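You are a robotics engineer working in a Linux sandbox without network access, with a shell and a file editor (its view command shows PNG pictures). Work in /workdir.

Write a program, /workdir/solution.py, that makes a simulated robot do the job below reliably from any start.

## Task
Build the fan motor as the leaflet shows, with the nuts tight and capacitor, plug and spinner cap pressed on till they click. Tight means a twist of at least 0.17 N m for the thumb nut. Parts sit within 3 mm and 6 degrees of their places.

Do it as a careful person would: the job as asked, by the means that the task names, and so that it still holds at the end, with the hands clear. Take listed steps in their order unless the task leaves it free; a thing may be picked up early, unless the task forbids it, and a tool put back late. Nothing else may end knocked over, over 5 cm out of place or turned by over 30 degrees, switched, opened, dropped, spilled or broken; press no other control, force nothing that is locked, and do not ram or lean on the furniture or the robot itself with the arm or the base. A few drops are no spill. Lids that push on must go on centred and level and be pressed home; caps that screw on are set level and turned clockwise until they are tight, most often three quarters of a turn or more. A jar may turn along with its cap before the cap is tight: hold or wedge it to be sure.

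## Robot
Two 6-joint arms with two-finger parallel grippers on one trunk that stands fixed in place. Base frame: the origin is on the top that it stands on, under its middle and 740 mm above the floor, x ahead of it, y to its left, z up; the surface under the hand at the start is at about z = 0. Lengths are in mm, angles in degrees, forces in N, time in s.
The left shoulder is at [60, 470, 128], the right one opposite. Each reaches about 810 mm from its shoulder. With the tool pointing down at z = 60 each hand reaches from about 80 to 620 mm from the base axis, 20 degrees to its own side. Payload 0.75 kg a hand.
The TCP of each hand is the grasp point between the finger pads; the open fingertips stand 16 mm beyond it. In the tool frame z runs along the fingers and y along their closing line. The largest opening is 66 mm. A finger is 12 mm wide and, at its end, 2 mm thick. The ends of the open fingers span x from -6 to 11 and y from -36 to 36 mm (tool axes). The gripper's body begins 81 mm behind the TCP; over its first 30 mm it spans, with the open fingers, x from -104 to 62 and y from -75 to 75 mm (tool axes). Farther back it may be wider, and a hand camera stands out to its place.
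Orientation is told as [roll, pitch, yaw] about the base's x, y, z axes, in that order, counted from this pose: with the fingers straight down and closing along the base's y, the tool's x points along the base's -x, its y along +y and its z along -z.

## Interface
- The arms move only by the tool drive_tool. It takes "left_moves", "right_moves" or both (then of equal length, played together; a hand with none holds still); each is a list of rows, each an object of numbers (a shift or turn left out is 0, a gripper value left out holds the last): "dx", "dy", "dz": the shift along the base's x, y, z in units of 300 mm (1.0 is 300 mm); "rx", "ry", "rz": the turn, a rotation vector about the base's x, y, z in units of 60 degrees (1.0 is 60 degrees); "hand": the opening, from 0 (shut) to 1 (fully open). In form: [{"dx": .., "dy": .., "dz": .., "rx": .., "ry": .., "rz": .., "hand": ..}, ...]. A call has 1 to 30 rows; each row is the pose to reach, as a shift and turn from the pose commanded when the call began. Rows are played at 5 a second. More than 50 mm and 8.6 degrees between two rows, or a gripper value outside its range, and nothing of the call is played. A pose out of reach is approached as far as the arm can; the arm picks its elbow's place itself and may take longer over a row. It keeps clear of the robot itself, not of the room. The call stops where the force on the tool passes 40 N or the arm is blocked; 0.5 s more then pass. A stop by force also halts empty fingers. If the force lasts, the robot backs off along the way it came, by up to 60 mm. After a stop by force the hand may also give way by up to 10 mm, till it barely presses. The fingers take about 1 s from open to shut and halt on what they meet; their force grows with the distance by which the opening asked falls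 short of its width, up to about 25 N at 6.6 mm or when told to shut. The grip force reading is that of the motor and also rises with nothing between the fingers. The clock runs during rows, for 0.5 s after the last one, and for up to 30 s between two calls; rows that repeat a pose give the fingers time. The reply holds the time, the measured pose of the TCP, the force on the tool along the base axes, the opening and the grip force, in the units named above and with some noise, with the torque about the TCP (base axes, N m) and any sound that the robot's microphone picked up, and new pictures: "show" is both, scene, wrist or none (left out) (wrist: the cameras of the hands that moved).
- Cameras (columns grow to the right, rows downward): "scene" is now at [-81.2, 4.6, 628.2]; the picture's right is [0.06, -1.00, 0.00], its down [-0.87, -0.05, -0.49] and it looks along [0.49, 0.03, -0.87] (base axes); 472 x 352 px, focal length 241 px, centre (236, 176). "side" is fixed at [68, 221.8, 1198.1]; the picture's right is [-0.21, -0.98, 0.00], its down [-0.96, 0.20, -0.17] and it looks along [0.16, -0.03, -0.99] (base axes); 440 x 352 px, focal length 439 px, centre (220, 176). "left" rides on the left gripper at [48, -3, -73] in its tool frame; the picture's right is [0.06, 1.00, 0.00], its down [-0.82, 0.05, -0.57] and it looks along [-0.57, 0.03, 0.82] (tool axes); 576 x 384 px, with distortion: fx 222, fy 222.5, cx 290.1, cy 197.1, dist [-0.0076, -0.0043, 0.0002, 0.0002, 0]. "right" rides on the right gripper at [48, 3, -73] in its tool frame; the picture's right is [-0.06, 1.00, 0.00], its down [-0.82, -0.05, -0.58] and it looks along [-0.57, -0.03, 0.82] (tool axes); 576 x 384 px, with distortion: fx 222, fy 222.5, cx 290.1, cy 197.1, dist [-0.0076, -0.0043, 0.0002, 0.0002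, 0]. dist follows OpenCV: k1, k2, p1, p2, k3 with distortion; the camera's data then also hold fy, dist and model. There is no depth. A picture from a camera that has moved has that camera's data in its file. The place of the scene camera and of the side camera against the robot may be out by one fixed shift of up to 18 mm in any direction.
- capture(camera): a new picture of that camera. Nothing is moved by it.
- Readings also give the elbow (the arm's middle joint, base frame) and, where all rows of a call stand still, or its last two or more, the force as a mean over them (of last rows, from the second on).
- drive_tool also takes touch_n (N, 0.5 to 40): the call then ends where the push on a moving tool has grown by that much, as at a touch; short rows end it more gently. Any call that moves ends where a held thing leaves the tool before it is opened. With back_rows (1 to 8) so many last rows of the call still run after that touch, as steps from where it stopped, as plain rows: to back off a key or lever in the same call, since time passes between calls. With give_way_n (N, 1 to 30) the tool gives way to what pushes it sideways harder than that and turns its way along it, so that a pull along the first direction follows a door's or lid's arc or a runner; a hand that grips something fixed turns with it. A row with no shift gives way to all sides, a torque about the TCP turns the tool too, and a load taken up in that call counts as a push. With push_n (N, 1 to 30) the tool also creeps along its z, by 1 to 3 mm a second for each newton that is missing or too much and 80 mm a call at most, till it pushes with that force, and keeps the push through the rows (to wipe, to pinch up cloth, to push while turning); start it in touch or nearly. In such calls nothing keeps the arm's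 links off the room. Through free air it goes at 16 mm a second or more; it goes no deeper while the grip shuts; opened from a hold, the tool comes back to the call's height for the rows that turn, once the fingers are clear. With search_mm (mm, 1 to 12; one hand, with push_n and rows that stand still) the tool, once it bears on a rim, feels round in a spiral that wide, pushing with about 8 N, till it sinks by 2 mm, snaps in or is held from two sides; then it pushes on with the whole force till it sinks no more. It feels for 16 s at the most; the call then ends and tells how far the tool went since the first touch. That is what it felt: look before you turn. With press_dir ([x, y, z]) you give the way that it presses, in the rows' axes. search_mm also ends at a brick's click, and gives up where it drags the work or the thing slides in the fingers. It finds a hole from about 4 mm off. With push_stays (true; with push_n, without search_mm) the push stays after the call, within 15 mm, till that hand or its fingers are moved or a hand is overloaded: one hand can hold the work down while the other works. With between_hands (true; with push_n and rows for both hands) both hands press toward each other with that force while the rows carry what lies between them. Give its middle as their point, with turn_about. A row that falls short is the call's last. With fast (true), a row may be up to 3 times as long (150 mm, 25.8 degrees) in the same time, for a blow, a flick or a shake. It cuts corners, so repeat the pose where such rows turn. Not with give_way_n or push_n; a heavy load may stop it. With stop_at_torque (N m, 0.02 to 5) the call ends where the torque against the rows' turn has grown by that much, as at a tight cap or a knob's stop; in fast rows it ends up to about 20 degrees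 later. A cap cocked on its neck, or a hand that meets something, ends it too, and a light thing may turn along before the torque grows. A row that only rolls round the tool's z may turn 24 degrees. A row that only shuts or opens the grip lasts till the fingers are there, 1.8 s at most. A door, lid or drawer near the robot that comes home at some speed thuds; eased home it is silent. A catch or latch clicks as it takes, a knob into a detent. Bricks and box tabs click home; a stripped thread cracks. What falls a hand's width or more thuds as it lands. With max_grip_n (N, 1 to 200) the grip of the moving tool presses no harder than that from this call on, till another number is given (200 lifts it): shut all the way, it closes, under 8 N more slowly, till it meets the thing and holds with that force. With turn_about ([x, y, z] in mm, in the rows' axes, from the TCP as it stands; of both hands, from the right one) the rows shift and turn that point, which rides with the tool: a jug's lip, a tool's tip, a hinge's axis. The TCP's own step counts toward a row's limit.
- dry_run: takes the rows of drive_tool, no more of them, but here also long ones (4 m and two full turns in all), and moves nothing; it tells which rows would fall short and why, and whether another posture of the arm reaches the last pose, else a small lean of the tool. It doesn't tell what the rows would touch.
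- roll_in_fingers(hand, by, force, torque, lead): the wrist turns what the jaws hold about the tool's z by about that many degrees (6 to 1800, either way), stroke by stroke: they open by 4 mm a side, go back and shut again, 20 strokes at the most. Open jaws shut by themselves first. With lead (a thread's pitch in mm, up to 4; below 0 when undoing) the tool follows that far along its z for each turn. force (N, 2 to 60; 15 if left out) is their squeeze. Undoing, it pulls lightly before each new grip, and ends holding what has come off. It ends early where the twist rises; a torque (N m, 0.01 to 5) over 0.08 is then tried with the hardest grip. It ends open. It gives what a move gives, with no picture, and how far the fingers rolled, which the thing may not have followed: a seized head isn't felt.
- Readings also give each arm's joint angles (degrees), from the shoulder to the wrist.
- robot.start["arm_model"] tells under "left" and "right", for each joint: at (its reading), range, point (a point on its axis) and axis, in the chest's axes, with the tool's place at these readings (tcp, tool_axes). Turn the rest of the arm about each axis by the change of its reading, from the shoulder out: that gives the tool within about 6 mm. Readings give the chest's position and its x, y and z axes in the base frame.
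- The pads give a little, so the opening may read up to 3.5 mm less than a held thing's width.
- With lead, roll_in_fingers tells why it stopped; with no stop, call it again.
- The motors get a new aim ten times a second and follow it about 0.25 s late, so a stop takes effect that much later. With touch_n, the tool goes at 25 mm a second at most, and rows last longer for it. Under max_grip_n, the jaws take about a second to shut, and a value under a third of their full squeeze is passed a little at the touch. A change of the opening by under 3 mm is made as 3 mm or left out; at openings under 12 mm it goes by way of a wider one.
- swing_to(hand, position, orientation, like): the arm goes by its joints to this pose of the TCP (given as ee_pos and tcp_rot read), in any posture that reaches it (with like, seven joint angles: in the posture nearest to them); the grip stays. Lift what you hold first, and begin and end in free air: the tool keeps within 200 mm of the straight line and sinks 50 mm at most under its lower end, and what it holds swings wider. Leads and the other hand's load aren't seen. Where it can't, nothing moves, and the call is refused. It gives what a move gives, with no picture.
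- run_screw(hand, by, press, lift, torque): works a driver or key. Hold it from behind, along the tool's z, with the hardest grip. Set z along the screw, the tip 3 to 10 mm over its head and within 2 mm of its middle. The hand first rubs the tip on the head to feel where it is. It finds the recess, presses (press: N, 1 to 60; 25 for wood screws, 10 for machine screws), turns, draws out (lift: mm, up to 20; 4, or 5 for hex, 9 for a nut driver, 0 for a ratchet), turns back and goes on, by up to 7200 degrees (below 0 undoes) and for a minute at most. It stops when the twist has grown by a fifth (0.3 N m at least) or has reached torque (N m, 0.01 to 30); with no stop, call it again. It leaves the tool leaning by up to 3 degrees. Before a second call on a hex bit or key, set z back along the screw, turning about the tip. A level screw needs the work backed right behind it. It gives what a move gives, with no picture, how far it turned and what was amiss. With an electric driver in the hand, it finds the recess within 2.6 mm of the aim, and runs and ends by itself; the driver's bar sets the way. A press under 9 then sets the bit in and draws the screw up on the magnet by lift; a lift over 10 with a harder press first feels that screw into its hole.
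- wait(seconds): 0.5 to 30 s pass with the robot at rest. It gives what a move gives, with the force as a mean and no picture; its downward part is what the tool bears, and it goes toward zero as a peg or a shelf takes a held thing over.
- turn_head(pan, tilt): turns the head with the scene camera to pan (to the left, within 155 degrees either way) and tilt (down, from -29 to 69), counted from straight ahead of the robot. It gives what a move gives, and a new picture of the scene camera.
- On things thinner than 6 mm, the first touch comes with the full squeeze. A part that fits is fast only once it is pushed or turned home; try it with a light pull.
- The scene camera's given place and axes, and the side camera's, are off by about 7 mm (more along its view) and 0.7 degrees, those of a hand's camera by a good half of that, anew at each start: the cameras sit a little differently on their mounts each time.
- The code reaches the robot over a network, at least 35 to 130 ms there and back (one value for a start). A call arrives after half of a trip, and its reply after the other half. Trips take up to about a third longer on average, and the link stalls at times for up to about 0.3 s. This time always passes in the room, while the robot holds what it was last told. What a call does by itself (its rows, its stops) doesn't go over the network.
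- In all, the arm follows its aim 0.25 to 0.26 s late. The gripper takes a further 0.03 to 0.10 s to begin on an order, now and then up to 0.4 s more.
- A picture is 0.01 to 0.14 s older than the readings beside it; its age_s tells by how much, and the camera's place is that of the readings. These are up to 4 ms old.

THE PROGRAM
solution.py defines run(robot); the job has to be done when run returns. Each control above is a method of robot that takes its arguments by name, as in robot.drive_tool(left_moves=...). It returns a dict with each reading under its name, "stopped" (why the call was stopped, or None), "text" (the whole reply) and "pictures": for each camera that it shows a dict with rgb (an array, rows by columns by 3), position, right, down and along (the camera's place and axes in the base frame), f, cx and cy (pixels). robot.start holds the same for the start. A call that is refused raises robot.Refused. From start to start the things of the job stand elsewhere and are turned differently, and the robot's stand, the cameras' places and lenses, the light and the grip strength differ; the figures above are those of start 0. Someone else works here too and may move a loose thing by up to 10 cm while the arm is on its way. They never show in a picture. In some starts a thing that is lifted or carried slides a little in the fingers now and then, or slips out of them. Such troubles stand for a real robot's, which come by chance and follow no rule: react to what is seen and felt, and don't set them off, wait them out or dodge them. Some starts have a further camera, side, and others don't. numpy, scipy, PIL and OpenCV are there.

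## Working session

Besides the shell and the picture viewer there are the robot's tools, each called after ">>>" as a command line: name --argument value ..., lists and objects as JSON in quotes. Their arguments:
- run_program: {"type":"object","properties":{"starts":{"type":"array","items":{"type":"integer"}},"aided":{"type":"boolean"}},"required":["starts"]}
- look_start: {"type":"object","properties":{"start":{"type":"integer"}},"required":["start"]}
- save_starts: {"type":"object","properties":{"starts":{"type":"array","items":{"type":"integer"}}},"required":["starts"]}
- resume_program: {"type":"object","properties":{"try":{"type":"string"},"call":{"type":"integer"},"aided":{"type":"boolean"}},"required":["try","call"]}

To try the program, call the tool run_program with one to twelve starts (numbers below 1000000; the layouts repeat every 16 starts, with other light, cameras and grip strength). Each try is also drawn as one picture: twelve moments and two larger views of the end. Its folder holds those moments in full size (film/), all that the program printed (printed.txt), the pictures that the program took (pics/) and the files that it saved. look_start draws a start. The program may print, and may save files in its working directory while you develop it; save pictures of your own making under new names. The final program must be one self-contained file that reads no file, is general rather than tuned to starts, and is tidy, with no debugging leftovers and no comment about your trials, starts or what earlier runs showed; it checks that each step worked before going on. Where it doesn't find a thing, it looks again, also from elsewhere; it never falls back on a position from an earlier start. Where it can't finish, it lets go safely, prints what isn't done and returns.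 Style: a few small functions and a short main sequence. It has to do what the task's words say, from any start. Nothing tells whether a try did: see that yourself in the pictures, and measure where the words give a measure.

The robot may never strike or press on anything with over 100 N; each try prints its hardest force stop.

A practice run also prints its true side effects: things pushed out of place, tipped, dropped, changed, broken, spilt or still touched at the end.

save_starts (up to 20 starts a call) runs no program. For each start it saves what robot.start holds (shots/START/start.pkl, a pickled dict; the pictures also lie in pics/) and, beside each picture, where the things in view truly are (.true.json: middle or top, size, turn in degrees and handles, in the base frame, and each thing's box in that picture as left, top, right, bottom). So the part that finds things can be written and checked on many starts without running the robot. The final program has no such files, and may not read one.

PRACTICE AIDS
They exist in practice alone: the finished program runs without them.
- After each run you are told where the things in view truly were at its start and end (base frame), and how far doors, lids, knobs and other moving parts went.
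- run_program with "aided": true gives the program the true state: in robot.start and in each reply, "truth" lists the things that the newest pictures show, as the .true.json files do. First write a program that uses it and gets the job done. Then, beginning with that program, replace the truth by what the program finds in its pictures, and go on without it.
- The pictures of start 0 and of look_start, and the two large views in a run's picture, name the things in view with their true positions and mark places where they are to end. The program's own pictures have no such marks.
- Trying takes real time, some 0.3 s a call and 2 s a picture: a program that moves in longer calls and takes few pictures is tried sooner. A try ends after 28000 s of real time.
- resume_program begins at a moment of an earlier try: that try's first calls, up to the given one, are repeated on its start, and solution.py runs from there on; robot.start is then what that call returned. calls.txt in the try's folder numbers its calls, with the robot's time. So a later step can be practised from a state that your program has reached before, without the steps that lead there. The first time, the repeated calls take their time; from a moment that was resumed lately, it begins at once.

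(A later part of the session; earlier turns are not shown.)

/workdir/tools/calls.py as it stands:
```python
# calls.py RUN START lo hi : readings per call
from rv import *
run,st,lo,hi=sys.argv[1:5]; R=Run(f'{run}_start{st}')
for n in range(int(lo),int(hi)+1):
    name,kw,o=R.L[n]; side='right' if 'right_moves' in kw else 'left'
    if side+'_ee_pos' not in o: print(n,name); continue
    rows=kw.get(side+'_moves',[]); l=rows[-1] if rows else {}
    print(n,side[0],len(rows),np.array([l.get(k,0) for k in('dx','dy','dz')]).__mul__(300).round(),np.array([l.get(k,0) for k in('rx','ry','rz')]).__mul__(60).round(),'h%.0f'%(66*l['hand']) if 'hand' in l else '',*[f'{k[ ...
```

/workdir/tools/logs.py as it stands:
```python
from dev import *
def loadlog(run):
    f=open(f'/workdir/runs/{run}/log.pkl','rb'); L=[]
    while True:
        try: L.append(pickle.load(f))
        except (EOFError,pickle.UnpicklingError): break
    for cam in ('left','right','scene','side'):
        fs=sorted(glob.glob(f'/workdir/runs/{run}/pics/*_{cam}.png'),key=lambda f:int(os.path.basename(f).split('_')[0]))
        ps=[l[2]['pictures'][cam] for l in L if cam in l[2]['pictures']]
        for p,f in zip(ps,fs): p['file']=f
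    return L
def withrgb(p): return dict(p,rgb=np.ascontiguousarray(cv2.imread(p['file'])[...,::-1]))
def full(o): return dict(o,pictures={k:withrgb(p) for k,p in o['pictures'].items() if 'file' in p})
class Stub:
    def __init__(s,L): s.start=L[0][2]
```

View /workdir/view/m.png

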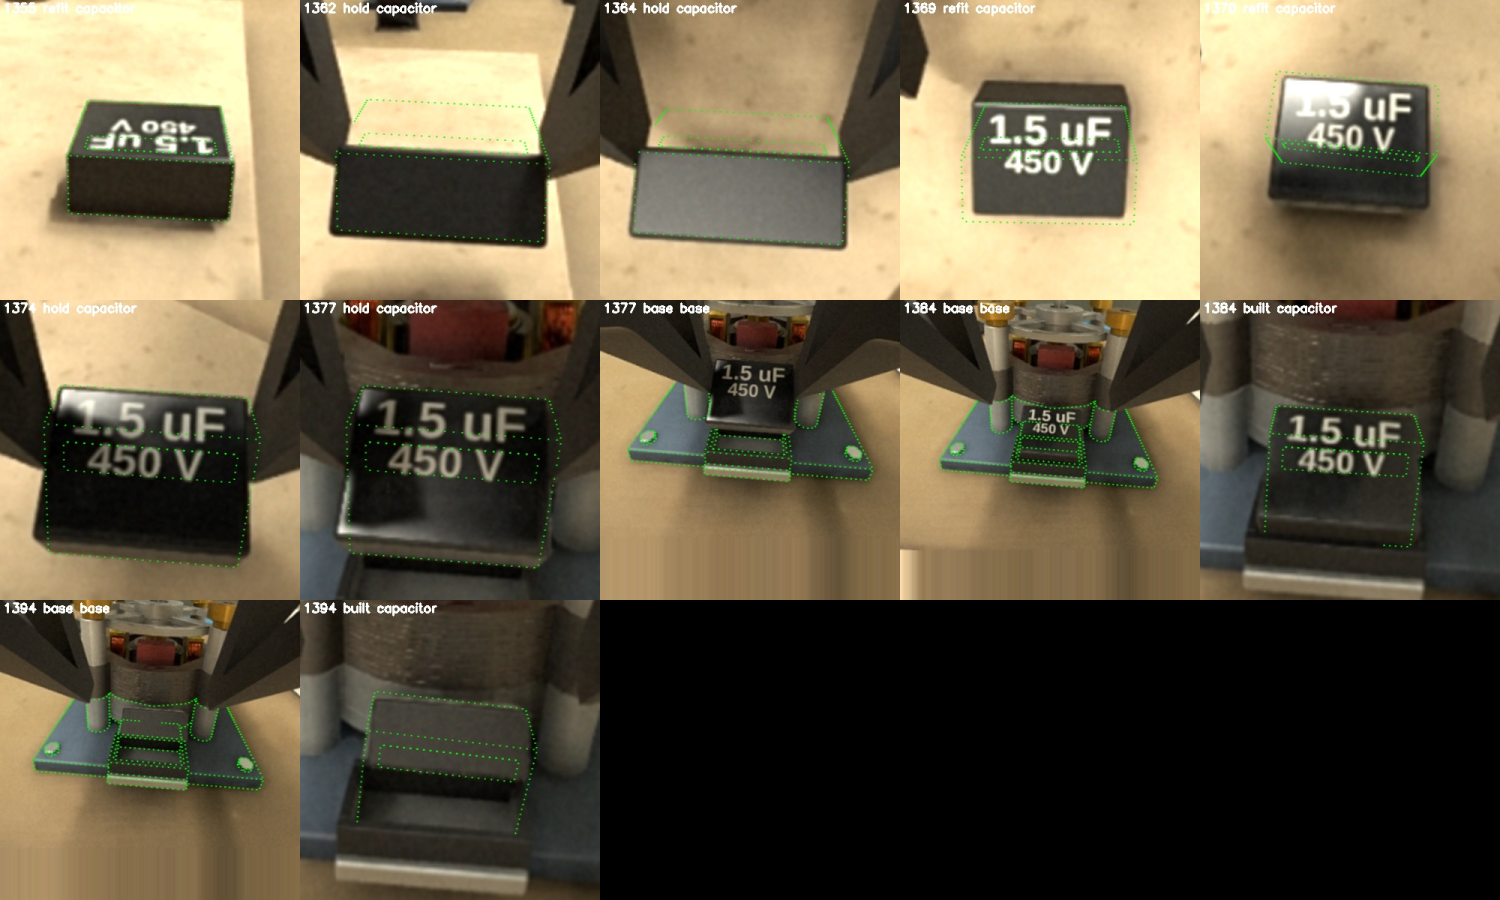

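```bash
cd /workdir && sed -n '/STEP 15/,$p' runs/021_start94/dev.txt | grep -E "hold|PECK|MISHAP|STOP|refit|plan |SEEN|gripped|put|TAMP|on the motor" | cut -c1-150 | head -70; ls runs/021_start90/film; sed -n '/STEP 16/,$p' runs/021_start90/dev.txt | grep -E "PECK|MISHAP|STOP|refit|plan |SEEN|gripped|put|TAMP|STEP" | cut -c1-150; cat tools/rp.py tools/rv.py | cut -c1-240
```

```text
[3205 6012s]  plan capacitor [ 303.65 -171.48   19.39] move right cost 5.9 lean 52 width 38 tool tilt 36
[3209 6030s]    refit capacitor q 1.01 [0.53 0.59] [ 0.81  0.98 -0.22 -1.74 -0.2   0.02]
[3213 6036s]    gripped gap 37.0 (width 38.0) force 22.8
[3214 6038s]    hold capacitor gap 37.0 len 718 [0.44] [-0.76 -0.43  0.83  0.24 -0.73 -0.59] 
[3214 6038s]   put capacitor cost 1.8894054206078423 at [206.     0.    -0.15] axis [-0. -0.  1.]
[3216 6047s]    hold capacitor gap 37.0 len 723 [0.31] [ 1.18  0.59 -2.17 -1.82  4.75 -0.29] 
[3221 6054s]    refit capacitor q 0.50 [0.2  0.21] [-0.6   0.58  0.08  0.47  0.68 -0.93]
[3221 6054s]  plan capacitor [206.26   2.86  14.93] direct left cost 0.2 lean 0 width 38 tool tilt 1
[3225 6072s]    refit capacitor q 0.73 [0.5  0.51] [-0.26 -0.86 -0.01 -0.07 -0.08 -0.37]
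[3228 6077s]    gripped gap 37.0 (width 38.0) force 22.9
[3229 6079s]    hold capacitor gap 37.0 len 620 [0.35] [-0.63  0.24 -0.56 -0.54 -2.11  0.16] 
[3231 6086s]    hold capacitor gap 37.0 len 616 [0.36] [-0.22 -0.01  1.01 -0.02  2.25 -0.37] 
[3232 6089s]    hold capacitor gap 37.0 len 615 [0.4] [-0.09  0.    0.27  0.01  0.37  0.01] 
[3238 6099s]  PECK capacitor (0, 0) height 8.4 blocked -0.1
[3239 6100s]    hold capacitor gap 37.0 len 614 [0.38] [-0.07 -0.03  0.17  0.13  0.16 -0.01] 
[3245 6111s]  PECK capacitor (-1.1, 0) height 7.9 blocked -0.6
[3246 6112s]    hold capacitor gap 37.0 len 612 [0.36] [-0.31 -0.54  0.01  1.46 -0.24  0.51] 
[3252 6122s]  PECK capacitor (1.1, 0) height 7.1 blocked -1.4
[3253 6123s]    hold capacitor gap 37.2 len 611 [0.39] [-0.3  -0.43 -0.08  1.09 -0.24  0.39] 
[3259 6134s]  PECK capacitor (-0.5, 0.8) height 14.2 blocked 5.7
[3260 6135s]    hold capacitor gap 37.2 len 615 [0.32] [ 0.47  0.14 -0.21 -0.42  0.7  -0.07] 
[3266 6147s]  PECK capacitor (-0.5, -0.8) height 8.1 blocked -0.4
[3267 6148s]    hold capacitor gap 37.0 len 631 [0.34] [ 2.43  0.8  -1.04 -1.87  4.8  -1.42] 
[3273 6158s]  PECK capacitor (-2, 0) height 8.8 blocked 0.3
[3274 6159s]    hold capacitor gap 37.0 len 633 [0.38] [ 0.3  -0.11 -0.18  0.12  0.45 -0.01] 
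[3280 6169s]  PECK capacitor (0, 0) height 12.6 blocked 4.1
[3280 6169s] MISHAP a move was refused (row 1 steps farther than a row can; nothing moved) None
[3280 6169s]   put capacitor cost 0.7396669217876171 at [206.     0.    -0.15] axis [-0. -0.  1.]
[3282 6179s]    STOP stopped in row 9 (left hand): the arm was blocked; the commanded pose is now the measured one
[3283 6181s] MISHAP the hand met something on its way None
[3283 6181s]   put capacitor cost 0.23635715775458782 at [200.    -6.    -0.15] axis [-0. -0.  1.]
[3284 6187s] MISHAP the arm could not get past the robot itself None
[3284 6187s]   put capacitor cost 0.2566304782141889 at [200.    -6.    -0.15] axis [-0.  0.  1.]
[3285 6193s]    hold capacitor gap 37.0 len 631 [0.38] [-0.32 -0.02  0.16  0.09 -0.54  0.23] 
[3286 6196s]    STOP stopped in row 10 (left hand): the arm was blocked; the commanded pose is now the measured one
[3292 6204s]    refit capacitor q -0.39 [-0.41 -0.43] [ 0.87 11.96 -0.02 -0.08  0.    1.58]
[3292 6204s] MISHAP the capacitor is no longer where it was [200.4  -28.66  14.85]
[3294 6214s] MISHAP the arm could not get past the robot itself None
[3295 6219s]    STOP stopped in row 22 (left hand): the arm was blocked; the commanded pose is now the measured one
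[3296 6221s] MISHAP the hand met something on its way None
[3343 6408s]  plan capacitor [153.53  15.18  18.46] move right cost 5.5 lean 60 width 16 tool tilt 31
[3346 6427s]    refit capacitor q 0.82 [0.79 0.79] [ 0.24  0.04  0.21 -0.08 -0.12 -1.77]
[3349 6431s]    gripped gap 14.9 (width 15.6) force 23.1
[3350 6433s]    hold capacitor gap 16.1 len 284 [0.64] [ 0.6   0.43  0.79 -0.88 -1.43  0.55] 
[3350 6433s]   put capacitor cost 1.6876066737258077 at [188.   -36.    -0.15] axis [0. 0. 1.]
[3353 6448s] MISHAP the capacitor slipped out of the fingers [186.95 -36.31  34.36]
[3356 6459s]  plan capacitor [188.4  -37.12  13.83] move right cost 11.3 lean 128 width 16 tool tilt 52
[3358 6473s]    refit capacitor q 1.00 [0.93 0.98] [-0.37 -1.14  1.33  0.14 -0.03 -0.29]
[3362 6478s]    gripped gap 14.9 (width 15.6) force 22.5
[3363 6480s]    hold capacitor gap 14.9 len 278 [0.53] [-0.16 -0.28 -0.23 -0.58 -2.92  1.05] 
[3363 6480s]   put capacitor cost 7.137033153670428 at [174.5  -29.01  18.8 ] axis [ 0.5  -0.87  0.  ]
[3365 6494s]    hold capacitor gap 14.9 len 279 [0.6] [ 0.19  0.36 -0.17  0.97  0.04 -0.28] 
[3370 6501s]    refit capacitor q 0.77 [0.75 0.79] [ 0.09 -1.46 -0.52  0.57 -0.04  1.43]
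[3370 6501s]  plan capacitor [182.45 -40.96  18.16] move right cost 5.2 lean 52 width 16 tool tilt 38
[3373 6519s]    refit capacitor q 0.97 [0.93 0.96] [ 0.7   1.    0.14 -0.37 -0.57 -2.87]
[3376 6524s]    gripped gap 14.9 (width 15.6) force 23.0
[3377 6525s]    hold capacitor gap 14.9 len 333 [0.56] [-0.53  0.44  0.73 -0.63 -1.15  0.33] 
[3377 6525s]   put capacitor cost 1.4178522770856206 at [182.   -42.    -0.15] axis [0. 0. 1.]
[3379 6535s]    hold capacitor gap 14.9 len 335 [0.61] [ 0.75  0.14 -1.28 -0.1   1.85  0.2 ] 
[3384 6542s]    refit capacitor q 0.93 [0.87 0.94] [-1.11 -0.98  0.46 -0.21  0.27  0.44]
[3384 6542s]  plan capacitor [181.65 -41.02  15.31] direct left cost 0.2 lean 0 width 38 tool tilt 0
[3389 6563s]    refit capacitor q 0.78 [0.51 0.59] [ 1.6   0.52 -0.07  0.53  0.26 -0.49]
[3392 6568s]    gripped gap 37.0 (width 38.0) force 23.4
[3393 6569s]    hold capacitor gap 37.0 len 612 [0.42] [-0.37  0.36  0.86 -1.12  0.01 -0.34] 
[3395 6579s]    hold capacitor gap 37.0 len 611 [0.41] [-0.01  0.05  0.13 -0.16  0.57  0.08] 
[3401 6589s]    STOP stopped in row 21 (left hand): the force on the tool passed its limit at 40 N (the readings are from after the stop); the command
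[3407 6595s]  PECK capacitor (0, 0) height 7.7 blocked -0.8
[3408 6597s]    hold capacitor gap 37.0 len 618 [0.34] [ 0.35  0.01 -1.04 -0.07  0.71 -0.74] 
[3414 6608s]  PECK capacitor (-1.1, 0) height 9.6 blocked 1.1
[3415 6609s]    hold capacitor gap 37.0 len 613 [0.33] [-0.89 -0.51  0.39  1.44 -1.11  0.69] 
00_0s.png
01_62s.png
02_171s.png
03_275s.png
04_600s.png
05_929s.png
06_1273s.png
07_1568s.png
08_2142s.png
09_2641s.png
10_3424s.png
11_3633s.png
[1588 3418s] STEP 16 drive collar cpu 261 
[1588 3418s]  plan drive collar [117.05  75.7    5.07] direct left cost 0.1 lean 0 width 22 tool tilt 0
[1589 3424s]    refit drive collar q 0.98 [] [ 0.87 -0.45 -0.19  0.11 -0.02  0.6 ]
[1596 3433s]    gripped gap 21.0 (width 22.0) force 29.3
[1606 3455s]  PECK drive collar (0, 0) height -0.7 IN
[1608 3458s]  SEEN drive collar released at -0.4 [0.89] [ 0.55  0.27  0.22 -0.07  0.41 -0.5 ] sits 
[1608 3458s] STEP 17 impeller cpu 264 
[1608 3458s]  plan impeller [280.58 580.86  12.66] direct left cost 0.2 lean 0 width 42 tool tilt 0
[1610 3469s]    refit impeller q 1.02 [0.06 0.06] [ 0.52 -0.48  0.4   0.07  0.17 -0.06]
[1614 3475s]    gripped gap 40.2 (width 42.0) force 29.0
[1626 3504s]  PECK impeller (0, 0) height 0.4 IN
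[1628 3507s]  SEEN impeller released at 0.4 [0.93] [ 0.78 -0.1  -0.11 -0.76 -0.12  5.17] sits 
[1628 3507s] STEP 18 spinner cap cpu 269 
[1628 3507s]  plan spinner cap [ 222.96 -271.26   16.81] move right cost 4.5 lean 30 width 26 tool tilt 2
[1631 3522s]    refit spinner cap q 1.09 [0.57 0.78] [-0.56 -0.01 -0.13  0.75 -0.23  2.06]
[1635 3528s]    gripped gap 24.9 (width 26.0) force 28.7
[1636 3530s]   put spinner cap cost 6.085733210617406 at [134. -60.   0.] axis [-0. -0.  1.]
[1643 3546s]    refit spinner cap q 1.04 [0.47 0.49] [ 0.28  0.04  0.27  0.13 -0.02  0.44]
[1643 3546s]  plan spinner cap [133.87 -62.63  11.77] direct left cost 0.2 lean 0 width 26 tool tilt 0
[1648 3567s]    refit spinner cap q 0.76 [0.39 0.41] [ 0.08 -1.63 -0.06  0.09 -0.07  0.05]
[1653 3574s]    gripped gap 48.3 (width 26.0) force 0.1
[1655 3577s] MISHAP the fingers missed the spinner cap [133.94 -64.29  11.72]
[1658 3588s]  plan spinner cap [133.91 -63.97  11.79] direct left cost 0.0 lean 0 width 26 tool tilt 0
[1659 3592s]    refit spinner cap q 1.22 [0.58 0.61] [ 0.03  0.27 -0.41 -0.1   0.08 -0.36]
[1664 3599s]    gripped gap 24.6 (width 26.0) force 29.3
[1674 3620s]  PECK spinner cap (0, 0) height 0.3 IN
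[1676 3624s]  SEEN spinner cap released at -0.1 [1.1] [-0.28  0.79  1.99  0.01 -0.15 -0.11] sits 
# replays the pictures of a logged run as Views
from logs import *
def logviews(run,upto=999):
    L=loadlog(run); st=Stub(L); arms={h:Arm(st,h) for h in ('left','right')}; V=[]
    for n,(name,kw,o) in enumerate(L[1:upto+1],1):
        for h,a in arms.items():
            if h+'_ee_pos' in o: a.note(o)
            if h in o['pictures'] and 'file' in o['pictures'][h]: v=View(a,withrgb(o['pictures'][h])); v.n=n; V.append(v)
    return L,(arms['left'],arms['right']),V
def whiten(arms,V):
    for a in arms:
        a.white=np.median([v.table for v in V[:17] if v.arm is a],axis=0)
    for v in V: v.table=v.table_colour(v.arm.white)
# replay of a full run: views at given calls with the calibration of a checkpoint
from logs import *
import zlib,re
class Run:
    def __init__(s,run):
        s.run=run; s.L=loadlog(run); s.lines=open(f'/workdir/runs/{run}/dev.txt').read().split('\n')
        s.cps=sorted((int(f.split('/')[-1].split('_')[1]),f) for f in glob.glob(f'/workdir/runs/{run}/cp_*') if os.path.getsize(f))
    def bench(s,n):
        f=[f for m,f in s.cps if m<=n][-1]; return restored(Stub(s.L),[st.kind for st in STEPS],f)[0]
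    def view(s,n,bench=None,side=None):
        b=bench or s.bench(n); o=s.L[n][2]; side=side or list(o['pictures'])[0]; a=b.left if side=='left' else b.right
        m=n
        while side+'_ee_pos' not in s.L[m][2]: m-=1
        a.note(s.L[m][2]); v=View(a,withrgb(o['pictures'][side])); v.n=n; v.bench=b; return v
    def truth(s,n,name):
        T=s.L[n][2].get('truth') or []; T=T.get('things',[]) if isinstance(T,dict) else T
        return [t for t in T if name in t.get('name',t.get('what',''))]
    def grep(s,pat): return [(int(l[1:].split()[0]),l) for l in s.lines if l.startswith('[') and re.search(pat,l)]
RUNS15=[f'015_start{s}' for s in (32,33,34,36,37,38,39,40,41,42,43,44)]
RUNS18=[f'018_start{s}' for s in (45,46,47,48,49,50,52,53,55,57,58,59)]
```

```bash
cd /workdir && python3 tools/calls.py 021 94 3232 3296 j | cut -c1-230; python3 -c "
import cv2
a=cv2.imread('runs/021_start90/film.png'); print(a.shape)"
```

```text
3232 l 8 [-1.  1.  0.] [-2.  0. -1.]  -> [369.2, -5.5, 71.0] [  1.   3. -91.] F [ 6. -9.  1.] T 0.02 gap 37.0   [57.9, 51.8, 0.0, 37.6, -2.6, 92.2, -33.6]
3233 l 1 [ -2.  -1. -17.] [2. 1. 0.]  -> [369.0, -5.4, 69.3] [  1.   3. -91.] F [ 3. -4.  0.] T 0.02 gap 37.0   [57.9, 51.6, 0.0, 38.1, -2.7, 91.8, -33.5]
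3234 l 3 [-2. -1. -5.] [ 9. -5.  1.]  touch=10 -> [366.9, -7.8, 74.0] [  6.  10. -90.] F [-3.  5. -1.] T -0.06 gap 37.0   [61.0, 61.5, 0.0, 18.8, -10.9, 105.6, -32.3]
3235 l 2 [ 1.  2. -2.] [ 0. -0. -0.]  -> [366.6, -6.5, 68.2] [  6.  11. -90.] F [ 2. -1.  0.] T 0.02 gap 37.0   [61.0, 61.0, 0.0, 21.1, -11.2, 104.4, -32.2]
3236 l 2 [ 1. -2. 13.] [-1. -1. -0.]  -> [367.9, -6.5, 66.0] [  6.  11. -90.] F [ 2. -4. -1.] T -0.02 gap 37.0   [61.0, 60.9, 0.0, 21.7, -11.4, 103.8, -32.2]
3237 l 2 [-1.  0. 13.] [-1. -0.  0.]  -> [368.4, -7.7, 76.1] [  7.  10. -90.] F [ 1. -0. -2.] T -0.03 gap 37.0   [61.0, 61.4, 0.0, 18.6, -11.6, 105.5, -32.3]
3238 l 21 [ -0.  -1. -22.] [-8.  5. -1.]  -> [366.7, -9.6, 62.3] [  2.   2. -92.] F [ 4. -6.  6.] T 0.01 gap 37.0   [58.5, 50.7, 0.0, 41.3, -3.1, 88.2, -33.3]
3239 l 4 [-0. -2. 17.] [-1. -1. -0.]  -> [368.3, -10.7, 73.9] [  3.   1. -92.] F [ 1. -3. -1.] T 0.0 gap 37.0   [58.4, 50.7, 0.0, 39.1, -3.2, 89.9, -33.3]
3240 l 1 [ -0.   1. -18.] [2. 1. 0.]  -> [368.2, -11.2, 71.7] [  3.   1. -92.] F [-3.  4. -1.] T -0.03 gap 37.0   [58.5, 50.6, 0.0, 39.5, -3.3, 89.4, -33.2]
3241 l 3 [-1.  4. -8.] [10. -3.  1.]  touch=10 -> [366.9, -7.3, 66.1] [  6.  11. -90.] F [-3.  6. -0.] T -0.01 gap 37.0   [61.0, 61.8, 0.0, 19.8, -11.2, 104.8, -32.4]
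3242 l 2 [ 2.  0. 21.] [-2. -1. -0.]  -> [367.9, -6.1, 67.7] [  7.  11. -90.] F [-0.  1. -1.] T 0.0 gap 37.0   [61.0, 60.6, 0.0, 21.9, -11.6, 103.8, -32.1]
3243 l 2 [ 0. -2.  1.] [-1. -0. -0.]  -> [368.4, -7.1, 66.0] [  7.  11. -90.] F [ 3. -5. -0.] T 0.02 gap 37.0   [61.0, 60.3, 0.0, 22.8, -11.5, 102.8, -32.0]
3244 l 2 [-1.  1.  1.] [0. 0. 0.]  -> [368.1, -6.4, 64.0] [  7.  11. -90.] F [ 4. -8. -1.] T 0.01 gap 37.0   [61.0, 60.0, 0.0, 23.8, -11.5, 102.4, -32.0]
3245 l 20 [ -1.  -2. -13.] [-8.  5. -1.]  -> [366.6, -9.9, 61.8] [  2.   2. -91.] F [ 4. -8.  4.] T 0.0 gap 37.0   [58.4, 51.2, 0.0, 40.4, -2.8, 88.8, -32.8]
3246 l 4 [-1. -1.  6.] [ 0. -0.  0.]  -> [366.2, -9.1, 67.1] [  2.   2. -91.] F [-2.  4. -2.] T 0.02 gap 37.0   [58.4, 51.2, 0.0, 39.4, -2.9, 90.2, -32.8]
3247 l 1 [ -1.   1. -10.] [1. 0. 0.]  -> [366.2, -9.4, 67.7] [  2.   2. -91.] F [-4.  6. -1.] T -0.03 gap 37.0   [58.5, 51.2, 0.0, 39.2, -3.0, 90.3, -32.7]
3248 l 3 [3. 2. 0.] [ 9. -6.  1.]  touch=10 -> [367.8, -8.3, 71.0] [  8.  11. -90.] F [-4.  5. -1.] T -0.05 gap 37.0   [61.4, 61.1, 0.0, 20.4, -12.3, 104.3, -31.8]
3249 l 2 [ 2.  1. -2.] [-0. -0. -0.]  -> [368.6, -7.4, 65.1] [  8.  12. -90.] F [ 2. -2.  1.] T 0.05 gap 37.0   [61.4, 61.0, 0.0, 21.8, -12.8, 103.4, -31.6]
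3250 l 2 [-1. -1. 25.] [-2. -1.  0.]  -> [368.4, -7.0, 67.1] [  8.  11. -90.] F [ 2. -4. -2.] T 0.0 gap 37.0   [61.5, 60.1, 0.0, 23.3, -12.8, 102.6, -31.5]
3251 l 2 [ 1. -1.  2.] [-1. -0. -0.]  -> [369.1, -8.3, 70.4] [  8.  11. -90.] F [ 2. -4. -1.] T -0.03 gap 37.0   [61.5, 60.0, 0.0, 22.7, -12.8, 102.7, -31.5]
3252 l 18 [ -2.   2. -15.] [-8.  5. -1.]  -> [365.5, -7.8, 61.6] [  4.   2. -90.] F [ 5. -7.  3.] T 0.0 gap 37.2   [58.9, 49.3, 0.0, 44.0, -4.3, 86.4, -31.5]
3253 l 4 [-2. -2. 17.] [-1. -1.  1.]  -> [365.8, -8.6, 70.0] [  4.   2. -90.] F [ 1. -2. -1.] T -0.05 gap 37.2   [58.9, 49.3, 0.0, 42.4, -4.2, 87.8, -31.2]
3254 l 1 [ -1.   0. -20.] [2. 1. 0.]  -> [365.3, -9.0, 70.1] [  4.   2. -90.] F [-2.  2. -1.] T -0.02 gap 37.2   [59.0, 49.3, 0.0, 42.5, -4.3, 87.7, -31.1]
3255 l 3 [ 3. -0. -3.] [10. -5.  1.]  touch=10 -> [369.6, -11.9, 77.2] [  9.  10. -89.] F [-0.  3.  0.] T -0.01 gap 37.0   [61.8, 63.5, 0.0, 14.5, -13.5, 106.8, -31.5]
3256 l 2 [ 1.  2. -2.] [1. 0. 0.]  -> [368.7, -8.8, 69.9] [  9.  12. -89.] F [-0. -1.  1.] T -0.04 gap 37.0   [61.8, 64.8, 0.0, 13.5, -14.0, 108.0, -31.5]
3257 l 2 [ 1. -4. 13.] [-2. -1. -0.]  -> [369.7, -12.0, 82.5] [ 10.  10. -88.] F [-1.  3.  1.] T -0.02 gap 37.0   [61.8, 63.6, 0.0, 13.2, -13.8, 107.5, -31.2]
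3258 l 2 [  0.   2. -12.] [1. 0. 0.]  -> [369.2, -10.0, 57.3] [  9.  12. -89.] F [ 0. -1. -1.] T -0.01 gap 37.2   [61.9, 66.0, 0.0, 13.6, -14.1, 107.1, -31.0]
3259 l 21 [-2. -0. 15.] [-11.   4.  -2.]  -> [367.3, -10.9, 68.7] [  2.   8. -90.] F [ 14. -21.   8.] T 0.05 gap 37.2   [59.5, 68.1, 0.0, 6.1, -6.2, 111.1, -32.5]
3260 l 4 [-2. -0. -0.] [7. 3. 1.]  -> [366.3, -9.6, 64.4] [  2.   8. -90.] F [ 0.  2. -4.] T 0.01 gap 37.2   [59.4, 67.0, 0.0, 9.2, -5.9, 110.0, -32.1]
3261 l 1 [ 0. -2. 18.] [-2. -1.  0.]  -> [365.6, -9.9, 76.2] [  2.   8. -89.] F [ 1. -0. -2.] T -0.05 gap 37.2   [59.4, 65.6, 0.0, 9.7, -5.9, 110.2, -31.6]
3262 l 1 [ 0. -0.  7.] [ 2. -7. -1.]  touch=10 -> [367.5, -15.6, 109.8] [ 10.   7. -88.] F [ 2. -1.  2.] T 0.03 gap 37.0   [61.8, 63.2, 0.0, 8.4, -12.8, 109.7, -31.6]
3263 l 8 [  0.   2. -23.] [2. 1. 0.]  -> [367.8, -14.8, 113.7] [ 10.   7. -88.] F [-1. -1. -3.] T 0.01 gap 37.2   [61.8, 63.2, 0.0, 7.7, -13.0, 110.2, -31.8]
3264 l 8 [ -2.   4. -45.] [ 4.  2. -1.]  -> [361.8, -7.7, 80.4] [  8.  12. -89.] F [ 13. -24.   7.] T -0.04 gap 37.2   [62.0, 67.4, 0.0, 5.9, -13.2, 113.1, -32.7]
3265 l 3 [ 5. -3.  2.] [-2. -1. -0.]  -> [365.4, -11.1, 79.5] [  8.  11. -89.] F [ 12. -23.   6.] T 0.04 gap 37.0   [61.9, 67.5, 0.0, 5.9, -13.3, 111.7, -32.8]
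3266 l 21 [ -2.   1. -28.] [-8.  4. -2.]  -> [370.1, -13.4, 61.9] [  3.   8. -90.] F [ 12. -18.  21.] T 0.05 gap 37.0   [59.6, 68.8, 0.0, 6.0, -7.0, 110.0, -33.0]
3267 l 4 [ 4. -2. -5.] [8. 1. 1.]  -> [370.2, -13.5, 61.9] [  3.   8. -90.] F [ 14. -27.  21.] T 0.04 gap 37.0   [59.6, 68.7, 0.0, 6.1, -6.9, 109.9, -33.1]
3268 l 1 [-0. -2. 20.] [-2. -1.  0.]  -> [370.2, -13.4, 61.8] [  3.   8. -90.] F [ 13. -24.  12.] T -0.02 gap 37.0   [59.6, 68.8, 0.0, 6.0, -7.0, 110.0, -33.2]
3269 l 2 [-2.  3.  8.] [-1. -3. -1.]  touch=10 -> [369.4, -13.7, 62.7] [  4.   8. -91.] F [ 12. -22.   7.] T 0.06 gap 37.0   [60.2, 68.8, 0.0, 6.0, -8.6, 110.0, -33.5]
3270 l 2 [ 2.  1. -0.] [-0. -0.  0.]  -> [370.2, -13.2, 62.8] [  5.   9. -91.] F [ 12. -22.   4.] T -0.01 gap 37.0   [60.2, 68.8, 0.0, 6.0, -9.0, 110.0, -33.7]
3271 l 2 [-3.  3. -0.] [-2. -1. -1.]  -> [370.4, -13.1, 62.8] [  5.   9. -91.] F [ 13. -21.   5.] T -0.01 gap 37.0   [60.2, 68.8, 0.0, 6.0, -9.0, 110.0, -33.7]
3272 l 2 [-1.  4.  0.] [-2. -1. -1.]  -> [370.4, -13.1, 62.9] [  5.   9. -91.] F [ 12. -22.   5.] T -0.01 gap 37.0   [60.2, 68.8, 0.0, 6.0, -9.0, 110.0, -33.7]
3273 l 18 [ -4.   5. -13.] [-11.   3.  -2.]  -> [372.0, -18.3, 61.1] [ -0.   4. -93.] F [ 12. -22.   6.] T 0.05 gap 37.0   [58.1, 68.7, 0.0, 6.1, -2.2, 108.4, -35.5]
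3274 l 4 [ 5. -7. -5.] [ 8.  3. -0.]  -> [372.2, -18.6, 61.0] [ -0.   4. -93.] F [ 13. -22.   7.] T -0.03 gap 37.0   [58.1, 68.7, 0.0, 6.1, -2.2, 108.3, -35.5]
3275 l 1 [ 0. -2. 20.] [-2. -1. -0.]  -> [371.6, -17.7, 61.1] [ -1.   4. -94.] F [ 14. -22.   4.] T 0.05 gap 37.0   [58.0, 68.7, 0.0, 6.0, -1.9, 108.7, -36.3]
3276 l 3 [-4. 11.  8.] [ 2. -7.  1.]  touch=10 -> [372.6, -12.3, 63.2] [  4.   8. -92.] F [ 12. -20.   2.] T -0.04 gap 37.0   [59.8, 68.7, 0.0, 5.9, -8.3, 109.9, -35.6]
3277 l 2 [0. 0. 0.] [ 0.  0. -0.]  -> [372.7, -12.2, 63.6] [  4.   8. -92.] F [ 12. -20.   4.] T -0.03 gap 37.0   [59.8, 68.7, 0.0, 5.9, -8.4, 110.0, -35.6]
3278 l 2 [-4.  5. -1.] [-2. -2.  1.]  -> [372.5, -12.2, 64.3] [  4.   8. -92.] F [ 13. -20.   2.] T -0.02 gap 37.0   [59.8, 68.7, 0.0, 5.9, -8.4, 110.0, -35.6]
3279 l 2 [-3.  5. -2.] [-2. -2.  1.]  -> [372.4, -12.2, 64.7] [  4.   8. -92.] F [ 11. -20.   3.] T -0.03 gap 37.0   [59.8, 68.6, 0.0, 5.9, -8.4, 110.0, -35.6]
3280 l 18 [ -5.   6. -15.] [-11.   3.  -0.]  -> [369.5, -14.6, 65.6] [  4.   7. -89.] F [ 12. -20.   5.] T 0.0 gap 37.0   [59.8, 68.5, 0.0, 6.0, -7.3, 109.9, -31.7]
3281 l 22 [-174.   48.  112.] [-14.  -1.  26.]  -> [210.9, -26.1, 208.6] [ 19.   1. -60.] F [  2. -16.   5.] T -0.05 gap 37.0   [79.8, 55.8, 0.0, 4.3, -22.1, 125.9, 7.6]
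3282 l 9 [   8.  -31. -147.] [ 2.  1. -1.]  -> [210.9, -26.2, 209.0] [ 20.   1. -60.] F [ 1. -4.  2.] T -0.05 gap 37.0 the arm was blocked; the commanded pos  [79.9, 55.1, 0.0, 5.8, -22.1, 125.3, 7.9]
3283 l 4 [-3. 17. 49.] [-3. -1.  0.]  -> [208.8, -12.0, 246.1] [ 19.  -0. -59.] F [-0. -0. -1.] T 0.07 gap 37.0   [79.9, 49.1, 0.0, 9.7, -22.3, 125.6, 8.1]
3284 l 20 [  -7.    1. -196.] [-13.  11.  -5.]  -> [214.0, -20.1, 225.8] [ 17.   1. -62.] F [  5. -20.  12.] T -0.02 gap 37.0   [78.7, 53.7, 0.0, 4.4, -20.1, 126.5, 5.5]
3285 l 19 [ -13.    8. -185.] [ -8.  12. -33.]  -> [201.3, -31.1, 69.4] [-12.  18. -96.] F [  8. -30.   8.] T 0.1 gap 37.0   [72.7, 69.4, 0.0, 5.6, 5.1, 125.9, -18.8]
3286 l 10 [ -1.  26. -44.] [-22. -12.   1.]  -> [201.7, -31.2, 69.4] [-12.  18. -95.] F [  3. -10.   3.] T 0.0 gap 37.0 the arm was blocked; the commanded pos  [72.6, 68.7, 0.0, 7.1, 5.1, 125.1, -18.8]
3287 l 1 [-0. -2. 22.] [-2. -1. -0.]  -> [201.6, -32.1, 75.1] [-12.  17. -96.] F [-0.  2. -3.] T -0.01 gap 37.0   [72.7, 67.1, 0.0, 8.9, 4.9, 124.3, -19.1]
3288 l 22 [ -1.  22. -45.] [-20. -11.   1.]  touch=6 -> [202.5, -32.7, 84.3] [-11.  16. -95.] F [  4. -14.   3.] T 0.01 gap 37.0 the force on the tool changed by as mu  [72.7, 67.4, 0.0, 6.3, 4.7, 125.4, -19.1]
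3289 l 1 [-1. -0. -1.] [ 0. -0. -0.]  -> [202.5, -32.6, 84.1] [-11.  16. -95.] F [  2. -10.   3.] T 0.01 gap 37.0   [72.7, 67.2, 0.0, 6.8, 4.7, 125.2, -19.1]
3290 l 22 [ -1.  17. -43.] [-14.  -8.   1.]  touch=6 -> [202.2, -32.0, 80.9] [-11.  17. -96.] F [  3. -14.   3.] T 0.03 gap 37.0 the force on the tool changed by as mu  [72.8, 67.7, 0.0, 6.5, 4.5, 125.4, -19.2]
3291 l 2 [0 0 0] [0 0 0] h61 -> [202.2, -32.2, 80.2] [-11.  17. -95.] F [  3. -13.   2.] T 0.03 gap 61.0   [72.8, 67.6, 0.0, 6.8, 4.5, 125.3, -19.1]
3292 l 7 [ 2.  9. 32.] [-0.  0.  1.]  -> [204.7, -29.4, 99.7] [-11.  16. -95.] F [-1.  2. -3.] T 0.04 gap 61.0   [72.3, 64.8, 0.0, 8.5, 4.9, 125.5, -18.6]
3293 l 16 [-2. -5. -9.] [-13. -16.  32.] h66 -> [204.9, -33.0, 105.2] [  5.  16. -63.] F [  7. -24.   8.] T -0.04 gap 66.0   [74.6, 65.6, 0.0, 5.2, -2.3, 126.0, 9.7]
3294 l 21 [-56.  37. -31.] [-13.  -1. -29.] h66 -> [168.0, -42.6, 132.4] [ -2.  14. -84.] F [  4. -20.   5.] T 0.03 gap 66.0   [77.8, 62.8, 0.0, 4.8, 1.0, 126.2, -5.6]
3295 l 22 [166. 258. 129.] [-4. -5. 36.]  -> [448.0, 132.1, 229.0] [ -2.   3. -55.] F [ 2. -1.  2.] T 0.0 gap 66.0 the arm was blocked; the commanded pos  [40.7, 51.0, 0.0, 7.3, 1.2, 124.9, -14.1]
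3296 l 4 [-15.  11.  47.] [-2. -2.  0.]  -> [435.7, 140.7, 266.2] [ -2.   1. -55.] F [ 0.  0. -2.] T 0.01 gap 66.0   [40.7, 45.7, 0.0, 9.7, 1.6, 125.6, -13.5]
(1000, 1280, 3)
```

View /workdir/runs/021_start90/film.png

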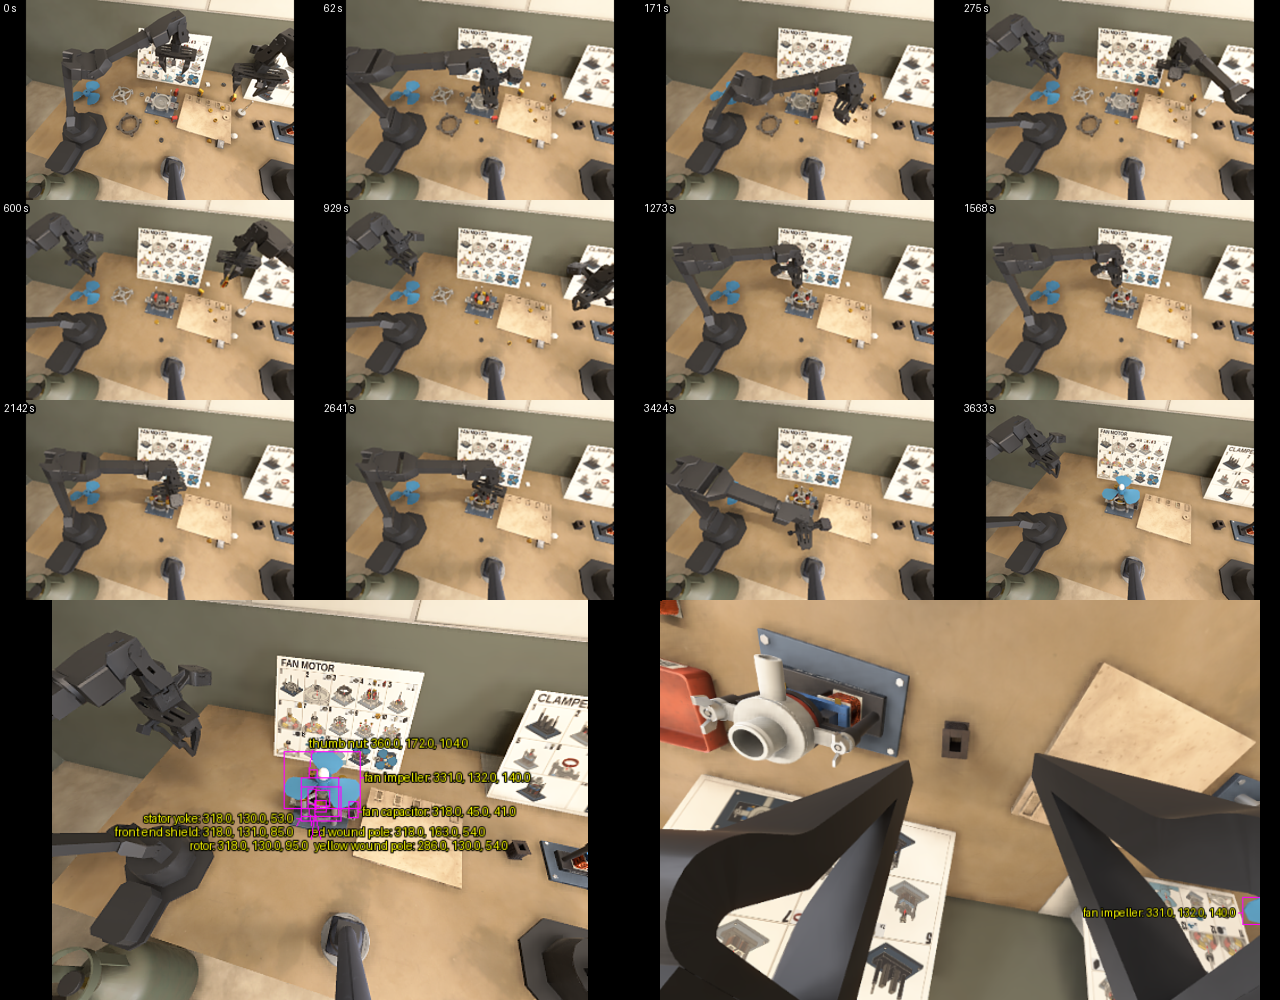

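```bash
cd /workdir; ls src tools exp | head -120; wc -l src/*.py
```

```text
exp:
dry7.py
e1.py
e10.py
e11.py
e12.py
e13.py
e14.py
e15.py
e2.py
e3.py
e4.py
e5.py
e6.py
e7.py
e8.py
e9.py
lib0.py

src:
a_geom.py
b_solid.py
c_models.py
d_arm.py
e_view.py
f_find.py
g_calibrate.py
h_plan.py
i_bench.py
j_handle.py
k_build.py
l_finish.py

tools:
an1.py
an2.py
an3.py
an4.py
brief.py
cal0.py
cal1.py
cal2.py
cal3.py
calls.py
det1.py
det2.py
dev.py
devlog.py
dm.py
dn.py
dry.py
ds.py
ed.py
f1.py
f2.py
f3.py
f4.py
f_arm.py
f_base.py
f_base2.py
f_base3.py
f_base4.py
f_fing.py
fake.py
gt.py
hb.py
heard.py
hs.py
hs2.py
ins.sh
inv.py
invall.sh
ip.py
jf.py
jf2.py
jf3.py
kin.py
logs.py
lost.py
m_base.py
m_board.py
m_board2.py
m_board3.py
m_fing.py
m_parts.py
m_pole.py
mk.sh
mont.py
nutt.py
nutyaw.py
occ.py
paint.py
pecks.py
pf.py
ph.py
pl.py
plall.sh
pv.py
q1.py
q2.py
q3.py
q4.py
rp.py
rv.py
shots.py
show.py
sl.sh
sv.py
t1.py
t2.py
t3.py
t4.py
t5.py
t6.py
t7.py
t8.py
t9.py
tcal.py
tidy.py
trims.py
   106 src/a_geom.py
   186 src/b_solid.py
   146 src/c_models.py
   192 src/d_arm.py
   245 src/e_view.py
   258 src/f_find.py
    68 src/g_calibrate.py
   168 src/h_plan.py
   189 src/i_bench.py
   238 src/j_handle.py
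   157 src/k_build.py
   220 src/l_finish.py
  2173 total
```

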